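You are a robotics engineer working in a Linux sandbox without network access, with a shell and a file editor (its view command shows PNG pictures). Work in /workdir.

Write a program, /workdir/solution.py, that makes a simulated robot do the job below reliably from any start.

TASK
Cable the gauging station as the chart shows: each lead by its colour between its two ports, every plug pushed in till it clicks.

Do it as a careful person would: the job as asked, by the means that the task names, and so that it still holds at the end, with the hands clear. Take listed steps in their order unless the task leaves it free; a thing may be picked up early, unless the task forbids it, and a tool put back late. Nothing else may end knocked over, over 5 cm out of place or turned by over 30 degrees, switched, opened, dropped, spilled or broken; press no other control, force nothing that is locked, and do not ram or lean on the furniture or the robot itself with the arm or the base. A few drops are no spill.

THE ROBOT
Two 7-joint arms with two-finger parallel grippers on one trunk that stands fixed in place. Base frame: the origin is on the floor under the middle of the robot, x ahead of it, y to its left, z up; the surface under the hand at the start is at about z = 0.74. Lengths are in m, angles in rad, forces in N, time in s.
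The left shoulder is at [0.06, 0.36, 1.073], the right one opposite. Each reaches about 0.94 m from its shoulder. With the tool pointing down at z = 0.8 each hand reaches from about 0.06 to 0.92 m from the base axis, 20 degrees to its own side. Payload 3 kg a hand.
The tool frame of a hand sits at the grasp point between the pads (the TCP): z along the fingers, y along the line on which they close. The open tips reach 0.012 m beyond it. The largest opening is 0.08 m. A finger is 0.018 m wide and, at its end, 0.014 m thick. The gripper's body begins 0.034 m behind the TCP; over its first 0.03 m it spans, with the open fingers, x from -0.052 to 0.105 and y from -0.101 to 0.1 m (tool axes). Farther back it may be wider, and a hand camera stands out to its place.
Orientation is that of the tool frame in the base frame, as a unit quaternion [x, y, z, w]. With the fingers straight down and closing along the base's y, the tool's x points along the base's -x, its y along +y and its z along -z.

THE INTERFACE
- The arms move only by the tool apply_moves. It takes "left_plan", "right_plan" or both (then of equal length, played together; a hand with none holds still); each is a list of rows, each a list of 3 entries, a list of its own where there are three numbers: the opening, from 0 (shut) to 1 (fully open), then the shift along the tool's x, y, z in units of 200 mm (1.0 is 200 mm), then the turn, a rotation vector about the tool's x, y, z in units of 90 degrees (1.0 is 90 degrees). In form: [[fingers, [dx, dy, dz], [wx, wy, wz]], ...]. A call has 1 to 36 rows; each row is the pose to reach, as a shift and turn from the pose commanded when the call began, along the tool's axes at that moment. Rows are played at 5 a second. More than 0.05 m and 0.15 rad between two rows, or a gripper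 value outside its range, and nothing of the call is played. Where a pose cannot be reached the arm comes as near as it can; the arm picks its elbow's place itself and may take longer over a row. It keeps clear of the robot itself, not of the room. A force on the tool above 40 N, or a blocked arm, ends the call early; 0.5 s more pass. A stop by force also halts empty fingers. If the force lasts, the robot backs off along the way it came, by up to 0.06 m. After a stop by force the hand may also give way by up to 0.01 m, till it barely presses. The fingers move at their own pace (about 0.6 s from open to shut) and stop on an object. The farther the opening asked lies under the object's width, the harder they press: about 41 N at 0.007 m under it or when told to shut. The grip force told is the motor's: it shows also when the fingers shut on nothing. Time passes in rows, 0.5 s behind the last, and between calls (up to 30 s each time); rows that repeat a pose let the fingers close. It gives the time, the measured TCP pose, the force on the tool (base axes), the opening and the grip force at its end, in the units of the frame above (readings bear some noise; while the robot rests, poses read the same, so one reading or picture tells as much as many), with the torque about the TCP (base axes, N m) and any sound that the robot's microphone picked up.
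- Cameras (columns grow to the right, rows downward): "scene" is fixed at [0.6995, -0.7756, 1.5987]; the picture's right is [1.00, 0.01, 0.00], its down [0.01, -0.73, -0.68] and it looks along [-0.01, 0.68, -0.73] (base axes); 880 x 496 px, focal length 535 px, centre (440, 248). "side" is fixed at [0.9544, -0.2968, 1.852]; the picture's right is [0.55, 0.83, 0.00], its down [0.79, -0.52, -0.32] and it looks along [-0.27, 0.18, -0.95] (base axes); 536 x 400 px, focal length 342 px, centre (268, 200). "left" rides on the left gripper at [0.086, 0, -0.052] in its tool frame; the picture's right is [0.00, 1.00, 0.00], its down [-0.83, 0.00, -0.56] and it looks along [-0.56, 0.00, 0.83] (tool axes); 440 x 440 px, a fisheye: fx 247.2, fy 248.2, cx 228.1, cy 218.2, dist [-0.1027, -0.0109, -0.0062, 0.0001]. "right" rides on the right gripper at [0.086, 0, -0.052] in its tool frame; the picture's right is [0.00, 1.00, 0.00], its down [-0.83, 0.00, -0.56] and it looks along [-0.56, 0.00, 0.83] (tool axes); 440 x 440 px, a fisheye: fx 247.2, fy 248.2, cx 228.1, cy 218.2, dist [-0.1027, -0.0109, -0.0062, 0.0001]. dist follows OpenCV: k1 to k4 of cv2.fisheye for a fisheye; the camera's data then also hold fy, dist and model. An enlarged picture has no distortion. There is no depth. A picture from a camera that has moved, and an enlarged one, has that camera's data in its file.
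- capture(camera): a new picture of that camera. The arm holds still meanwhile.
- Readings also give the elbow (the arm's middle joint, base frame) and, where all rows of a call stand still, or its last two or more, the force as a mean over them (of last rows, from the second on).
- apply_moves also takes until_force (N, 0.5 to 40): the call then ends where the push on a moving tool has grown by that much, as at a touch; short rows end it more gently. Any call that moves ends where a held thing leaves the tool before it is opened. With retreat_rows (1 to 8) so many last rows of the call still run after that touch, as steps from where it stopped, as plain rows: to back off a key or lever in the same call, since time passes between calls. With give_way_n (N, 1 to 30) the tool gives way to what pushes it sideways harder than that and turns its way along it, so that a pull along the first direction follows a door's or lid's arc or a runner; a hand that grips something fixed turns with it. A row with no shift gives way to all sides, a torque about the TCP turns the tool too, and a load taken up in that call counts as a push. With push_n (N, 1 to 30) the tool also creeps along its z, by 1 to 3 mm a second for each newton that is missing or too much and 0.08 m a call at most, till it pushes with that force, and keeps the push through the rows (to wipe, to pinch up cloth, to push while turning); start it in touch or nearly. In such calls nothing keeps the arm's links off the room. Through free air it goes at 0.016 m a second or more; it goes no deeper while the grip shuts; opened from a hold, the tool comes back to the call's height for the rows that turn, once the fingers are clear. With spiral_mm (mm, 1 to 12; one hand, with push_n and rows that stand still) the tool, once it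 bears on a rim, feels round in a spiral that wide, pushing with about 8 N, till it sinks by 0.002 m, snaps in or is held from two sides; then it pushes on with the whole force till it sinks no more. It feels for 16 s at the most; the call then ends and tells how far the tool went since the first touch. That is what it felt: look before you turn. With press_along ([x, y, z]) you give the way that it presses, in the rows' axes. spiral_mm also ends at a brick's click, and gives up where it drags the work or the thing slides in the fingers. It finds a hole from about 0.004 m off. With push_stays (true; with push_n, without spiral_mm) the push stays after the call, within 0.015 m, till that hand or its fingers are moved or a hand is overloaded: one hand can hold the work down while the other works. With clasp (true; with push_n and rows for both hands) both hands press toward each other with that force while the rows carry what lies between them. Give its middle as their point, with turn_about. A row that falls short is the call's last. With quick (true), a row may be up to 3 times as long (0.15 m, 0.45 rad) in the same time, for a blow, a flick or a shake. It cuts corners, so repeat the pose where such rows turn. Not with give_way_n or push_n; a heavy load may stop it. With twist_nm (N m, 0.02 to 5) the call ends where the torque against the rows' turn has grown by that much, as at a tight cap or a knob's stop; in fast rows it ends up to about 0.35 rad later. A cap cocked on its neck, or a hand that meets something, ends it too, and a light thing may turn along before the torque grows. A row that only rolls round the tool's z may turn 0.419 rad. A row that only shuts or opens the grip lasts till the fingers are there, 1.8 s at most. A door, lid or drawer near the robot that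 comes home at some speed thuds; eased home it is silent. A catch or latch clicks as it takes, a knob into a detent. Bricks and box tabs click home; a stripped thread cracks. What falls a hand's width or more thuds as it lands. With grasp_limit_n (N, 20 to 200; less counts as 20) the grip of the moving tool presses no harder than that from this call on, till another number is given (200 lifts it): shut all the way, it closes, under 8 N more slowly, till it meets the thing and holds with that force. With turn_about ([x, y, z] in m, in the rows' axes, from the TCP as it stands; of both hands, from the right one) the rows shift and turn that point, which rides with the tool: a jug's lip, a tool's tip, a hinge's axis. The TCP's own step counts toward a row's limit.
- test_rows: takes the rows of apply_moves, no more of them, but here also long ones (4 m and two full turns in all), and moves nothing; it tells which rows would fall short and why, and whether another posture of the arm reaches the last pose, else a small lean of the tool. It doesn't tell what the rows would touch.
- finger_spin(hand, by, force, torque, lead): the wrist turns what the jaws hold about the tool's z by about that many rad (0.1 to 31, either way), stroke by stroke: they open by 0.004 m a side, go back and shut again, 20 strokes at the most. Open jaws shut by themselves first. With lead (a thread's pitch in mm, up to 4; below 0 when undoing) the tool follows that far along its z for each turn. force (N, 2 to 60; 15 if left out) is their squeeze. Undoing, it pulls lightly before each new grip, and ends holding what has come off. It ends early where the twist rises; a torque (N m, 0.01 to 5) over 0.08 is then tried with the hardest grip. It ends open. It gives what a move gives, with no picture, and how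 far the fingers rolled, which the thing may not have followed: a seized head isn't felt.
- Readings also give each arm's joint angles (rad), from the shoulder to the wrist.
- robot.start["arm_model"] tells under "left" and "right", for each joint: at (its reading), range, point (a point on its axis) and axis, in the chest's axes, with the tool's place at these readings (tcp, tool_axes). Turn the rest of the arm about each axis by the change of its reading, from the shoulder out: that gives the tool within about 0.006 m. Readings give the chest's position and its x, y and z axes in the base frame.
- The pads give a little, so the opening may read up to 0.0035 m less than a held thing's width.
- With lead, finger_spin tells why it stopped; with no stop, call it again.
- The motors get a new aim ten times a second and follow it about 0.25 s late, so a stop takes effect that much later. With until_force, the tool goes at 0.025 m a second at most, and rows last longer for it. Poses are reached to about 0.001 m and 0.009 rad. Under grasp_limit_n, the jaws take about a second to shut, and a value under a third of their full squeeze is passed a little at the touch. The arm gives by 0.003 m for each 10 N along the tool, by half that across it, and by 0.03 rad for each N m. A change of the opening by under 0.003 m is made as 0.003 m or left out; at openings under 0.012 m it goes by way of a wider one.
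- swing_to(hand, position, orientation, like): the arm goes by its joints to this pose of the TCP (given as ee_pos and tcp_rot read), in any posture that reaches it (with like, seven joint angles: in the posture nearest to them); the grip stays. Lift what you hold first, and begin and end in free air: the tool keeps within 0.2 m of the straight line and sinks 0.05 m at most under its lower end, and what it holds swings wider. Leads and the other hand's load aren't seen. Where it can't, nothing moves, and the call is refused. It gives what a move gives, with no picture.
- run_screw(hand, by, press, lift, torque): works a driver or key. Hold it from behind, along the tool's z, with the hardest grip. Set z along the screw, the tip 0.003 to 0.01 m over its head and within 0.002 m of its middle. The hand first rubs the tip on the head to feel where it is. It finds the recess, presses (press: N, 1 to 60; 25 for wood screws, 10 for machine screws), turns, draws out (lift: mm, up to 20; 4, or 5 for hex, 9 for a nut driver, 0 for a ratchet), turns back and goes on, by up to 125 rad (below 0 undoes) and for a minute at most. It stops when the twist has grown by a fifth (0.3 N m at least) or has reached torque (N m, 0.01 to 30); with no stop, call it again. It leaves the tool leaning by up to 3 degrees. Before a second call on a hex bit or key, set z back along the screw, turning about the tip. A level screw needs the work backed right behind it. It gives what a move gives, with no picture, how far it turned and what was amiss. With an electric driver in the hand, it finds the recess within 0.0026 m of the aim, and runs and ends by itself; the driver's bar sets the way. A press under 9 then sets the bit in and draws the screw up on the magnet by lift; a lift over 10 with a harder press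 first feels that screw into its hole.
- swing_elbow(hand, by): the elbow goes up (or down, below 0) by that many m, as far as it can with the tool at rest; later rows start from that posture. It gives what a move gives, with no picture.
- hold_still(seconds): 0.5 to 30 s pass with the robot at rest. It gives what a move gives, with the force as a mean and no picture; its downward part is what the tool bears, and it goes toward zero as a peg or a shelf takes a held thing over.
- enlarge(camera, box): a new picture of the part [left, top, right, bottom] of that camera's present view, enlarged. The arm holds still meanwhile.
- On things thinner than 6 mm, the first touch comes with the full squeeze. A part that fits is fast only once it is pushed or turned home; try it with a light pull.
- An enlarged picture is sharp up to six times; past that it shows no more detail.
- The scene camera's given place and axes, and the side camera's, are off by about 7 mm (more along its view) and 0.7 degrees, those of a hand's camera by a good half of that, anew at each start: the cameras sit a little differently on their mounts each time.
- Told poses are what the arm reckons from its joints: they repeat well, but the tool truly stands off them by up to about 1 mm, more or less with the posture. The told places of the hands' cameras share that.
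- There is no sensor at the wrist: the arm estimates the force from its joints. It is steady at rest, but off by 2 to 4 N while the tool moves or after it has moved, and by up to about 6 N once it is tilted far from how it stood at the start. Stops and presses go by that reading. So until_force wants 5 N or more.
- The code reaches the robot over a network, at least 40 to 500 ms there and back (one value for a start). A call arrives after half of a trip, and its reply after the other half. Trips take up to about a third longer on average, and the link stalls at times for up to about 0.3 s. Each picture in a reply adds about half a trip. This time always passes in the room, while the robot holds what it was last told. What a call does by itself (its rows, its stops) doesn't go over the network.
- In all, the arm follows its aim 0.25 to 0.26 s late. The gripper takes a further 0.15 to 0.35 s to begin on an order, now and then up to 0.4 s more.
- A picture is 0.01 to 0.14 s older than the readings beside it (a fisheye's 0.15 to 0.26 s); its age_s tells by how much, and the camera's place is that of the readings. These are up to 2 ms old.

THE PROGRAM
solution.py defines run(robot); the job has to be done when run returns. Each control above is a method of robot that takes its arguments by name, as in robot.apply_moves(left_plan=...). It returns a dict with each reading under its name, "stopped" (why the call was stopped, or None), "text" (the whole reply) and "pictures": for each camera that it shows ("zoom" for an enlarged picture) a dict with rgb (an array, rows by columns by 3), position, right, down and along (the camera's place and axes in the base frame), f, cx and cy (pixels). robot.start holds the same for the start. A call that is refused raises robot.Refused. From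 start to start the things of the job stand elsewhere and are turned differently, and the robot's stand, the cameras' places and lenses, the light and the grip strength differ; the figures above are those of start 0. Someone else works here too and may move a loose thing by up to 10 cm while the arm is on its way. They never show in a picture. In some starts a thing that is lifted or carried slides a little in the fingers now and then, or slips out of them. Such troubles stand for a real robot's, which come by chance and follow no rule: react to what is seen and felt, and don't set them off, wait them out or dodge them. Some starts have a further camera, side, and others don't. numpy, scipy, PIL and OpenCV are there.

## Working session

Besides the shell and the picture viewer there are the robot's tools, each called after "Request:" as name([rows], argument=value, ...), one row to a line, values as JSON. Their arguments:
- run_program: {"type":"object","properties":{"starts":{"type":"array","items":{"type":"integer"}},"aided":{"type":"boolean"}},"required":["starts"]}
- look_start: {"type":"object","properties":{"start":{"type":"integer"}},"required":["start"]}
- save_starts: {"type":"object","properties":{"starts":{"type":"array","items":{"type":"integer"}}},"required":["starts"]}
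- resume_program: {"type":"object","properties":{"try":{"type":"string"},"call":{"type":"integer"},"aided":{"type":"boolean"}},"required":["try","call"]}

Start 0 reads:
clock: 0.0
left_ee_pos: [0.5222, 0.3241, 1.1051]
left_tcp_rot: [0.0, 1.0, 0.0, 0.0]
left_contact_force: [0.0, 0.0, 0.0]
left_torque: [0.0, 0.0, 0.0]
left_opening: 0.0802
left_grip_force: 0.0
left_joint angles: [-0.009, -0.279, 0.08, 2.285, 0.024, 1.134, 0.058]
left_elbow: [0.052, 0.3531, 1.399]
right_ee_pos: [0.5553, -0.1265, 1.1011]
right_tcp_rot: [0.0, 1.0, 0.0, -0.001]
right_contact_force: [0.0, 0.0, 0.0]
right_torque: [0.0, 0.0, 0.0]
right_opening: 0.0802
right_grip_force: 0.1
right_joint angles: [0.344, -0.021, 0.096, 2.014, 0.002, 1.148, 0.438]
right_elbow: [0.128, -0.3268, 1.391]
chest position: [-0.0001, -0.0001, 1.0729]
chest axes: [[1.0, 0.0, 0.0], [0.0, 1.0, 0.0], [0.0, 0.0, 1.0]]
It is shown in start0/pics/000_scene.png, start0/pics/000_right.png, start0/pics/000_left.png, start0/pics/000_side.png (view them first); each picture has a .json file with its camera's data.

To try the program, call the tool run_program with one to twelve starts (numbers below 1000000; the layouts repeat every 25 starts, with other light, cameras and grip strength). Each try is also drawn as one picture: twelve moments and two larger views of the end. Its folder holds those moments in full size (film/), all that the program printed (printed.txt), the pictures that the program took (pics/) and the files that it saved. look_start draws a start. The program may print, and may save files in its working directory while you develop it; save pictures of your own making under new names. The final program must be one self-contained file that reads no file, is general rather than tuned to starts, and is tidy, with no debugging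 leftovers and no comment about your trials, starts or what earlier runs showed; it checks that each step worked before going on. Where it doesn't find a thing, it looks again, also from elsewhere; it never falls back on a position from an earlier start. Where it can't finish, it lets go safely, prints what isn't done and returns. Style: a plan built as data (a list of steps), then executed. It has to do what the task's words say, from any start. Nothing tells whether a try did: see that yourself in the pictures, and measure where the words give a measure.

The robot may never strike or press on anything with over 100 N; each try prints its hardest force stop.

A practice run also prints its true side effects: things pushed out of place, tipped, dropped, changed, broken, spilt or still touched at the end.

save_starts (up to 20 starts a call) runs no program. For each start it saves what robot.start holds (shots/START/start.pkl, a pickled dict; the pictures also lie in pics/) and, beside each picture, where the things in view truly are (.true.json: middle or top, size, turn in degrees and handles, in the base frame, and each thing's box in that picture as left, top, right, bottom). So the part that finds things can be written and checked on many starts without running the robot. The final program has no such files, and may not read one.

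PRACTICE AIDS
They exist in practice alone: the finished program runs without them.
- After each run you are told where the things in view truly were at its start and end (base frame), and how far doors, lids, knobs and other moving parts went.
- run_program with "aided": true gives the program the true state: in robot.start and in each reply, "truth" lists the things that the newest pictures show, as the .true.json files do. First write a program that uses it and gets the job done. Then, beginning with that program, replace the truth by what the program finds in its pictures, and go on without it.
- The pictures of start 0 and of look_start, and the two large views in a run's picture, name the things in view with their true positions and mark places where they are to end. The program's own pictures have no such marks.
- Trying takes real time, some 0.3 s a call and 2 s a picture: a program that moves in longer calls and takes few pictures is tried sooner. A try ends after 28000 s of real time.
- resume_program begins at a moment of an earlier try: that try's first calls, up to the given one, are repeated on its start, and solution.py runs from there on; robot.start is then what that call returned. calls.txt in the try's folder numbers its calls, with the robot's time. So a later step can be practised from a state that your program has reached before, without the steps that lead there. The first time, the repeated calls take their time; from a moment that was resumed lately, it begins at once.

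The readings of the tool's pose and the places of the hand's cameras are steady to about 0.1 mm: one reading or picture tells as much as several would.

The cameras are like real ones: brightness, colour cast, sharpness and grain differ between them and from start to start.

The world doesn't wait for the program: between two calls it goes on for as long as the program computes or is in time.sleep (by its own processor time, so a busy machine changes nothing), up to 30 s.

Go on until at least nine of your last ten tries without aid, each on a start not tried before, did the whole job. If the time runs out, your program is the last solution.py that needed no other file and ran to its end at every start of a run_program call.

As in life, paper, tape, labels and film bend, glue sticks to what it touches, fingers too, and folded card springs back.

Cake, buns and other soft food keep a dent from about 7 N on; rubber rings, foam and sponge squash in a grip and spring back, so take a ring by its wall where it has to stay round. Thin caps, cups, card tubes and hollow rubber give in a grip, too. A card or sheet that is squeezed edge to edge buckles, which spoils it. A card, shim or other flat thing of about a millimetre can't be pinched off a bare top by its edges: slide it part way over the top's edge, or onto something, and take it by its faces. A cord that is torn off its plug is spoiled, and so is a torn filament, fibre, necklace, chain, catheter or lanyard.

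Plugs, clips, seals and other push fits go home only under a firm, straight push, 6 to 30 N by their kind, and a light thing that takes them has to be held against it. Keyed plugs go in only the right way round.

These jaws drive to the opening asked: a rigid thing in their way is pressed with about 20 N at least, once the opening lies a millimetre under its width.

```bash
cd /workdir; ls -laR . | head -50; cat start0/pics/*.json; nproc; free -g; python3 -c "import cv2, numpy, scipy; print(cv2.__version__, numpy.__version__, scipy.__version__)"
```

```text
.:
total 16
drwxr-xr-x  4 agent agent 4096 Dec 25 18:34 .
drwxr-xr-x 22 root  root  4096 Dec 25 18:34 ..
drwxr-xr-x  2 agent agent 4096 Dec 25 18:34 pics
drwxr-xr-x  3 agent agent 4096 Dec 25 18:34 start0

./pics:
total 8
drwxr-xr-x 2 agent agent 4096 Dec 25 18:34 .
drwxr-xr-x 4 agent agent 4096 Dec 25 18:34 ..

./start0:
total 12
drwxr-xr-x 3 agent agent 4096 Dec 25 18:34 .
drwxr-xr-x 4 agent agent 4096 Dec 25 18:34 ..
drwxr-xr-x 2 agent agent 4096 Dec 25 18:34 pics

./start0/pics:
total 1660
drwxr-xr-x 2 agent agent   4096 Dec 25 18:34 .
drwxr-xr-x 3 agent agent   4096 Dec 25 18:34 ..
-rw-r--r-- 1 agent agent    273 Jan  1  1970 000_left.json
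-rw-r--r-- 1 agent agent 254792 Jan  1  1970 000_left.png
-rw-r--r-- 1 agent agent    270 Jan  1  1970 000_right.json
-rw-r--r-- 1 agent agent 259697 Jan  1  1970 000_right.png
-rw-r--r-- 1 agent agent    193 Jan  1  1970 000_scene.json
-rw-r--r-- 1 agent agent 750110 Jan  1  1970 000_scene.png
-rw-r--r-- 1 agent agent    196 Jan  1  1970 000_side.json
-rw-r--r-- 1 agent agent 398926 Jan  1  1970 000_side.png
{"position": [0.4367, 0.3241, 1.1574], "right": [0.0002, 1.0, 0.0019], "down": [0.8266, -0.0011, 0.5629], "along": [0.5629, 0.0014, -0.8266], "f": 247.2, "cx": 228.1, "cy": 218.2, "fy": 248.2, "dist": [-0.1027, -0.0109, -0.0062, 0.0001], "model": "fisheye", "age_s": 0.165}{"position": [0.4693, -0.1262, 1.1537], "right": [-0.0007, 1.0, 0.001], "down": [0.8275, 0.0, 0.5615], "along": [0.5615, 0.0013, -0.8275], "f": 247.2, "cx": 228.1, "cy": 218.2, "fy": 248.2, "dist": [-0.1027, -0.0109, -0.0062, 0.0001], "model": "fisheye", "age_s": 0.204}{"position": [0.6995, -0.7756, 1.5987], "right": [1.0, 0.0082, 0.0], "down": [0.006, -0.7343, -0.6788], "along": [-0.0055, 0.6788, -0.7343], "f": 535.4, "cx": 440.0, "cy": 248.0, "age_s": 0.11}{"position": [0.9544, -0.2968, 1.852], "right": [0.5514, 0.8342, 0.0], "down": [0.7906, -0.5226, -0.319], "along": [-0.2662, 0.1759, -0.9477], "f": 342.3, "cx": 268.0, "cy": 200.0, "age_s": 0.094}2
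               total        used        free      shared  buff/cache   available
Mem:               3           0           3           0           0           3
Swap:              0           0           0
4.12.0 2.3.5 1.16.1
```

View /workdir/start0/pics/000_scene.png

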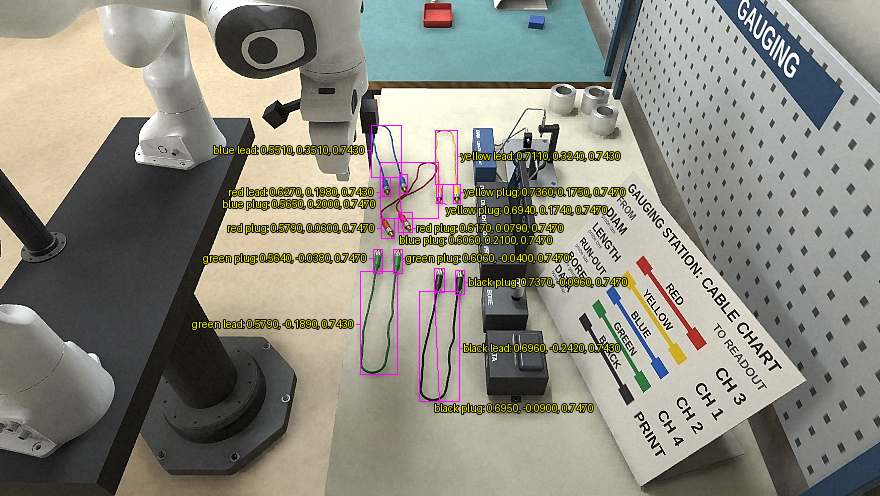

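View /workdir/start0/pics/000_right.png

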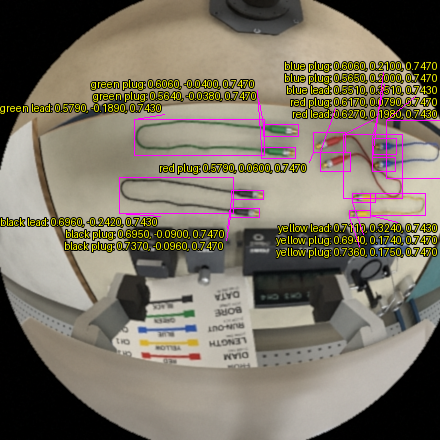

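View /workdir/start0/pics/000_left.png

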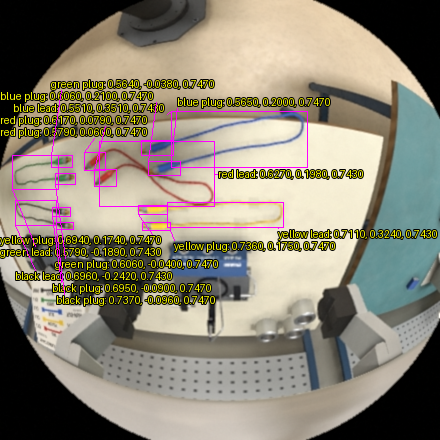

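View /workdir/start0/pics/000_side.png

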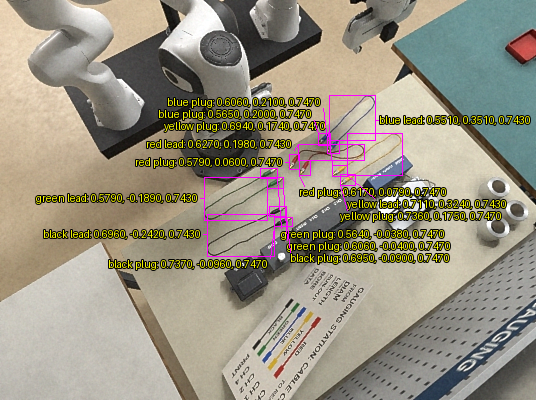

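Request:
save_starts(starts=[0,1,2,3,4,5,6,7,8,9,10,11,12,13,14,15,16,17,18,19])

```text
shots/0: start.pkl, pics/000_scene.true.json, pics/000_right.true.json, pics/000_left.true.json, pics/000_side.true.json
shots/1: start.pkl, pics/000_scene.true.json, pics/000_right.true.json, pics/000_left.true.json, pics/000_side.true.json
shots/2: start.pkl, pics/000_scene.true.json, pics/000_right.true.json, pics/000_left.true.json, pics/000_side.true.json
shots/3: start.pkl, pics/000_scene.true.json, pics/000_right.true.json, pics/000_left.true.json, pics/000_side.true.json
shots/4: start.pkl, pics/000_scene.true.json, pics/000_right.true.json, pics/000_left.true.json, pics/000_side.true.json
shots/5: start.pkl, pics/000_scene.true.json, pics/000_right.true.json, pics/000_left.true.json, pics/000_side.true.json
shots/6: start.pkl, pics/000_scene.true.json, pics/000_right.true.json, pics/000_left.true.json, pics/000_side.true.json
shots/7: start.pkl, pics/000_scene.true.json, pics/000_right.true.json, pics/000_left.true.json, pics/000_side.true.json
shots/8: start.pkl, pics/000_scene.true.json, pics/000_right.true.json, pics/000_left.true.json, pics/000_side.true.json
shots/9: start.pkl, pics/000_scene.true.json, pics/000_right.true.json, pics/000_left.true.json, pics/000_side.true.json
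shots/10: start.pkl, pics/000_scene.true.json, pics/000_right.true.json, pics/000_left.true.json, pics/000_side.true.json
shots/11: start.pkl, pics/000_scene.true.json, pics/000_right.true.json, pics/000_left.true.json, pics/000_side.true.json
shots/12: start.pkl, pics/000_scene.true.json, pics/000_right.true.json, pics/000_left.true.json, pics/000_side.true.json
shots/13: start.pkl, pics/000_scene.true.json, pics/000_right.true.json, pics/000_left.true.json, pics/000_side.true.json
shots/14: start.pkl, pics/000_scene.true.json, pics/000_right.true.json, pics/000_left.true.json, pics/000_side.true.json
shots/15: start.pkl, pics/000_scene.true.json, pics/000_right.true.json, pics/000_left.true.json, pics/000_side.true.json
shots/16: start.pkl, pics/000_scene.true.json, pics/000_right.true.json, pics/000_left.true.json, pics/000_side.true.json
shots/17: start.pkl, pics/000_scene.true.json, pics/000_right.true.json, pics/000_left.true.json, pics/000_side.true.json
shots/18: start.pkl, pics/000_scene.true.json, pics/000_right.true.json, pics/000_left.true.json, pics/000_side.true.json
shots/19: start.pkl, pics/000_scene.true.json, pics/000_right.true.json, pics/000_left.true.json, pics/000_side.true.json
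```

```bash
cd /workdir; ls shots/0 shots/0/pics; cat shots/0/pics/000_scene.true.json; echo; python3 -c "
import pickle
d=pickle.load(open('shots/0/start.pkl','rb'))
for k,v in d.items():
    if k=='pictures':
        for c,p in v.items(): print(c,{a:(b if a!='rgb' else b.shape) for a,b in p.items()})
    else: print(k,':',v)
"; pip list 2>/dev/null; fc-list | head -50
```

```text
shots/0:
pics
start.pkl

shots/0/pics:
000_left.json
000_left.png
000_left.true.json
000_right.json
000_right.png
000_right.true.json
000_scene.json
000_scene.png
000_scene.true.json
000_side.json
000_side.png
000_side.true.json
{"time_s": 0.0, "things": [{"name": "red lead", "centre": [0.627, 0.198, 0.743], "corners": [[0.562, 0.097, 0.747], [0.566, 0.087, 0.747], [0.686, 0.283, 0.742], [0.66, 0.296, 0.742]], "top_z": 0.747, "box": [380, 162, 438, 218]}, {"name": "red plug", "centre": [0.579, 0.06, 0.747], "size": [0.015, 0.015, 0.062], "yaw": 22.0, "tilt": 90, "foot_top_z": [0.74, 0.755], "box": [381, 218, 394, 238]}, {"name": "red plug", "centre": [0.617, 0.079, 0.747], "size": [0.015, 0.015, 0.062], "yaw": 24.0, "tilt": 90, "foot_top_z": [0.74, 0.755], "box": [398, 212, 412, 232]}, {"name": "yellow lead", "centre": [0.711, 0.324, 0.743], "corners": [[0.692, 0.431, 0.742], [0.693, 0.204, 0.747], [0.735, 0.205, 0.747], [0.723, 0.43, 0.742]], "top_z": 0.747, "box": [435, 130, 457, 184]}, {"name": "yellow plug", "centre": [0.694, 0.174, 0.747], "size": [0.015, 0.015, 0.062], "yaw": -1.0, "tilt": 90, "foot_top_z": [0.74, 0.755], "box": [436, 184, 442, 203]}, {"name": "yellow plug", "centre": [0.736, 0.175, 0.747], "size": [0.015, 0.015, 0.062], "yaw": -1.0, "tilt": 90, "foot_top_z": [0.74, 0.755], "box": [453, 184, 460, 203]}, {"name": "blue lead", "centre": [0.551, 0.351, 0.743], "corners":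 [[0.507, 0.447, 0.742], [0.558, 0.23, 0.747], [0.599, 0.239, 0.747], [0.545, 0.452, 0.742]], "top_z": 0.747, "box": [371, 125, 401, 177]}, {"name": "blue plug", "centre": [0.565, 0.2, 0.747], "size": [0.015, 0.015, 0.062], "yaw": 11.0, "tilt": 90, "foot_top_z": [0.74, 0.755], "box": [382, 177, 390, 196]}, {"name": "blue plug", "centre": [0.606, 0.21, 0.747], "size": [0.015, 0.015, 0.062], "yaw": 9.0, "tilt": 90, "foot_top_z": [0.74, 0.755], "box": [399, 174, 407, 193]}, {"name": "green lead", "centre": [0.579, -0.189, 0.743], "corners": [[0.559, -0.292, 0.742], [0.593, -0.292, 0.742], [0.605, -0.07, 0.747], [0.563, -0.068, 0.747]], "top_z": 0.747, "box": [360, 271, 397, 374]}, {"name": "green plug", "centre": [0.564, -0.038, 0.747], "size": [0.015, 0.015, 0.062], "yaw": -5.0, "tilt": 90, "foot_top_z": [0.74, 0.755], "box": [373, 249, 382, 273]}, {"name": "green plug", "centre": [0.606, -0.04, 0.747], "size": [0.015, 0.015, 0.062], "yaw": -5.0, "tilt": 90, "foot_top_z": [0.74, 0.755], "box": [393, 249, 402, 273]}, {"name": "black lead", "centre": [0.696, -0.242, 0.743], "corners": [[0.668, -0.344, 0.742], [0.702, -0.346, 0.742], [0.733, -0.126, 0.747], [0.691, -0.12, 0.747]], "top_z": 0.747, "box": [419, 291, 459, 401]}, {"name": "black plug", "centre": [0.695, -0.09, 0.747], "size": [0.015, 0.015, 0.062], "yaw": -10.0, "tilt": 90, "foot_top_z": [0.74, 0.755], "box": [434, 268, 444, 292]}, {"name": "black plug", "centre": [0.737, -0.096, 0.747], "size": [0.015, 0.015, 0.062], "yaw": -10.0, "tilt": 90, "foot_top_z": [0.74, 0.755], "box": [455, 270, 464, 294]}]}
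stopped : None
text : clock: 0.0
left_ee_pos: [0.5222, 0.3241, 1.1051]
left_tcp_rot: [0.0, 1.0, 0.0, 0.0]
left_contact_force: [0.0, 0.0, 0.0]
left_torque: [0.0, 0.0, 0.0]
left_opening: 0.0802
left_grip_force: 0.0
left_joint angles: [-0.009, -0.279, 0.08, 2.285, 0.024, 1.134, 0.058]
left_elbow: [0.052, 0.3531, 1.399]
right_ee_pos: [0.5553, -0.1265, 1.1011]
right_tcp_rot: [0.0, 1.0, 0.0, -0.001]
right_contact_force: [0.0, 0.0, 0.0]
right_torque: [0.0, 0.0, 0.0]
right_opening: 0.0802
right_grip_force: 0.1
right_joint angles: [0.344, -0.021, 0.096, 2.014, 0.002, 1.148, 0.438]
right_elbow: [0.128, -0.3268, 1.391]
chest position: [-0.0001, -0.0001, 1.0729]
chest axes: [[1.0, 0.0, 0.0], [0.0, 1.0, 0.0], [0.0, 0.0, 1.0]]
clock : 0.0
left_ee_pos : [0.5222, 0.3241, 1.1051]
left_tcp_rot : [0.0, 1.0, 0.0, 0.0]
left_contact_force : [0.0, 0.0, 0.0]
left_torque : [0.0, 0.0, 0.0]
left_opening : 0.0802
left_grip_force : 0.0
left_joint angles : [-0.009, -0.279, 0.08, 2.285, 0.024, 1.134, 0.058]
left_elbow : [0.052, 0.3531, 1.399]
right_ee_pos : [0.5553, -0.1265, 1.1011]
right_tcp_rot : [0.0, 1.0, 0.0, -0.001]
right_contact_force : [0.0, 0.0, 0.0]
right_torque : [0.0, 0.0, 0.0]
right_opening : 0.0802
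right_grip_force : 0.1
right_joint angles : [0.344, -0.021, 0.096, 2.014, 0.002, 1.148, 0.438]
right_elbow : [0.128, -0.3268, 1.391]
chest position : [-0.0001, -0.0001, 1.0729]
chest axes : [[1.0, 0.0, 0.0], [0.0, 1.0, 0.0], [0.0, 0.0, 1.0]]
scene {'position': array([ 0.6995, -0.7756,  1.5987]), 'right': array([1.    , 0.0082, 0.    ]), 'down': array([ 0.006 , -0.7343, -0.6788]), 'along': array([-0.0055,  0.6788, -0.7343]), 'f': 535.4, 'cx': 440.0, 'cy': 248.0, 'age_s': 0.11, 'rgb': (496, 880, 3)}
right {'position': array([ 0.4693, -0.1262,  1.1537]), 'right': array([-7.e-04,  1.e+00,  1.e-03]), 'down': array([0.8275, 0.    , 0.5615]), 'along': array([ 0.5615,  0.0013, -0.8275]), 'f': 247.2, 'cx': 228.1, 'cy': 218.2, 'fy': 248.2, 'dist': array([-1.027e-01, -1.090e-02, -6.200e-03,  1.000e-04]), 'model': 'fisheye', 'age_s': 0.204, 'rgb': (440, 440, 3)}
left {'position': array([0.4367, 0.3241, 1.1574]), 'right': array([2.0e-04, 1.0e+00, 1.9e-03]), 'down': array([ 0.8266, -0.0011,  0.5629]), 'along': array([ 0.5629,  0.0014, -0.8266]), 'f': 247.2, 'cx': 228.1, 'cy': 218.2, 'fy': 248.2, 'dist': array([-1.027e-01, -1.090e-02, -6.200e-03,  1.000e-04]), 'model': 'fisheye', 'age_s': 0.165, 'rgb': (440, 440, 3)}
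side {'position': array([ 0.9544, -0.2968,  1.852 ]), 'right': array([0.5514, 0.8342, 0.    ]), 'down': array([ 0.7906, -0.5226, -0.319 ]), 'along': array([-0.2662,  0.1759, -0.9477]), 'f': 342.3, 'cx': 268.0, 'cy': 200.0, 'age_s': 0.094, 'rgb': (400, 536, 3)}
arm_model : {'left': {'at': [-0.00942, -0.27873, 0.08081, 2.28464, 0.02426, 1.13446, 0.0576], 'range': [[-2.86234, 2.86234], [-1.72788, 1.72788], [-2.86234, 2.86234], [0.10472, 3.03687], [-2.86234, 2.86234], [-0.57596, 3.12414], [-3.64774, 2.07694]], 'point': [[0.06, 0.36, 0.0], [0.06, 0.36, 0.0], [-0.027, 0.3592, 0.3038], [0.0522, 0.3533, 0.3264], [0.4343, 0.3291, 0.2391], [0.4343, 0.3291, 0.2391], [0.5222, 0.324, 0.1322]], 'axis': [[0.0, 0.0, -1.0], [-0.0095, 1.0, 0.0], [0.2752, 0.0026, -0.9614], [0.0682, 0.9974, 0.0222], [-0.905, 0.0524, 0.4221], [0.058, 0.9983, 0.0003], [-0.0006, -0.0003, 1.0]], 'slides': [False, False, False, False, False, False, False], 'tcp': [0.5223, 0.324, 0.0322], 'tool_axes': [[-1.0, 0.0005, -0.0006], [0.0005, 1.0, 0.0003], [0.0006, 0.0003, -1.0]]}, 'right': {'at': [0.34435, -0.02094, 0.09547, 2.01463, 0.00209, 1.14895, 0.43825], 'range': [[-2.86234, 2.86234], [-1.72788, 1.72788], [-2.86234, 2.86234], [0.10472, 3.03687], [-2.86234, 2.86234], [-0.57596, 3.12414], [-3.64774, 2.07694]], 'point': [[0.06, -0.36, 0.0], [0.06, -0.36, 0.0], [0.0538, -0.3622, 0.3159], [0.1284, -0.3271, 0.3177], [0.476, -0.1638, 0.2353], [0.476, -0.1638, 0.2353], [0.5555, -0.1264, 0.1282]], 'axis': [[0.0, 0.0, 1.0], [-0.3376, 0.9413, 0.0], [-0.0197, -0.0071, 0.9998], [-0.4257, 0.9049, -0.002], [0.8255, 0.3875, -0.4104], [-0.425, 0.9052, -0.0001], [-0.0009, -0.0006, -1.0]], 'slides': [False, False, False, False, False, False, False], 'tcp': [0.5554, -0.1265, 0.0282], 'tool_axes': [[-1.0, -0.0006, 0.0009], [-0.0006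, 1.0, -0.0006], [-0.0009, -0.0006, -1.0]]}}bash: fc-list: command not found
```

Request:
save_starts(starts=[20,21,22,23,24])

```text
shots/20: start.pkl, pics/000_scene.true.json, pics/000_right.true.json, pics/000_left.true.json, pics/000_side.true.json
shots/21: start.pkl, pics/000_scene.true.json, pics/000_right.true.json, pics/000_left.true.json, pics/000_side.true.json
shots/22: start.pkl, pics/000_scene.true.json, pics/000_right.true.json, pics/000_left.true.json, pics/000_side.true.json
shots/23: start.pkl, pics/000_scene.true.json, pics/000_right.true.json, pics/000_left.true.json, pics/000_side.true.json
shots/24: start.pkl, pics/000_scene.true.json, pics/000_right.true.json, pics/000_left.true.json, pics/000_side.true.json
```

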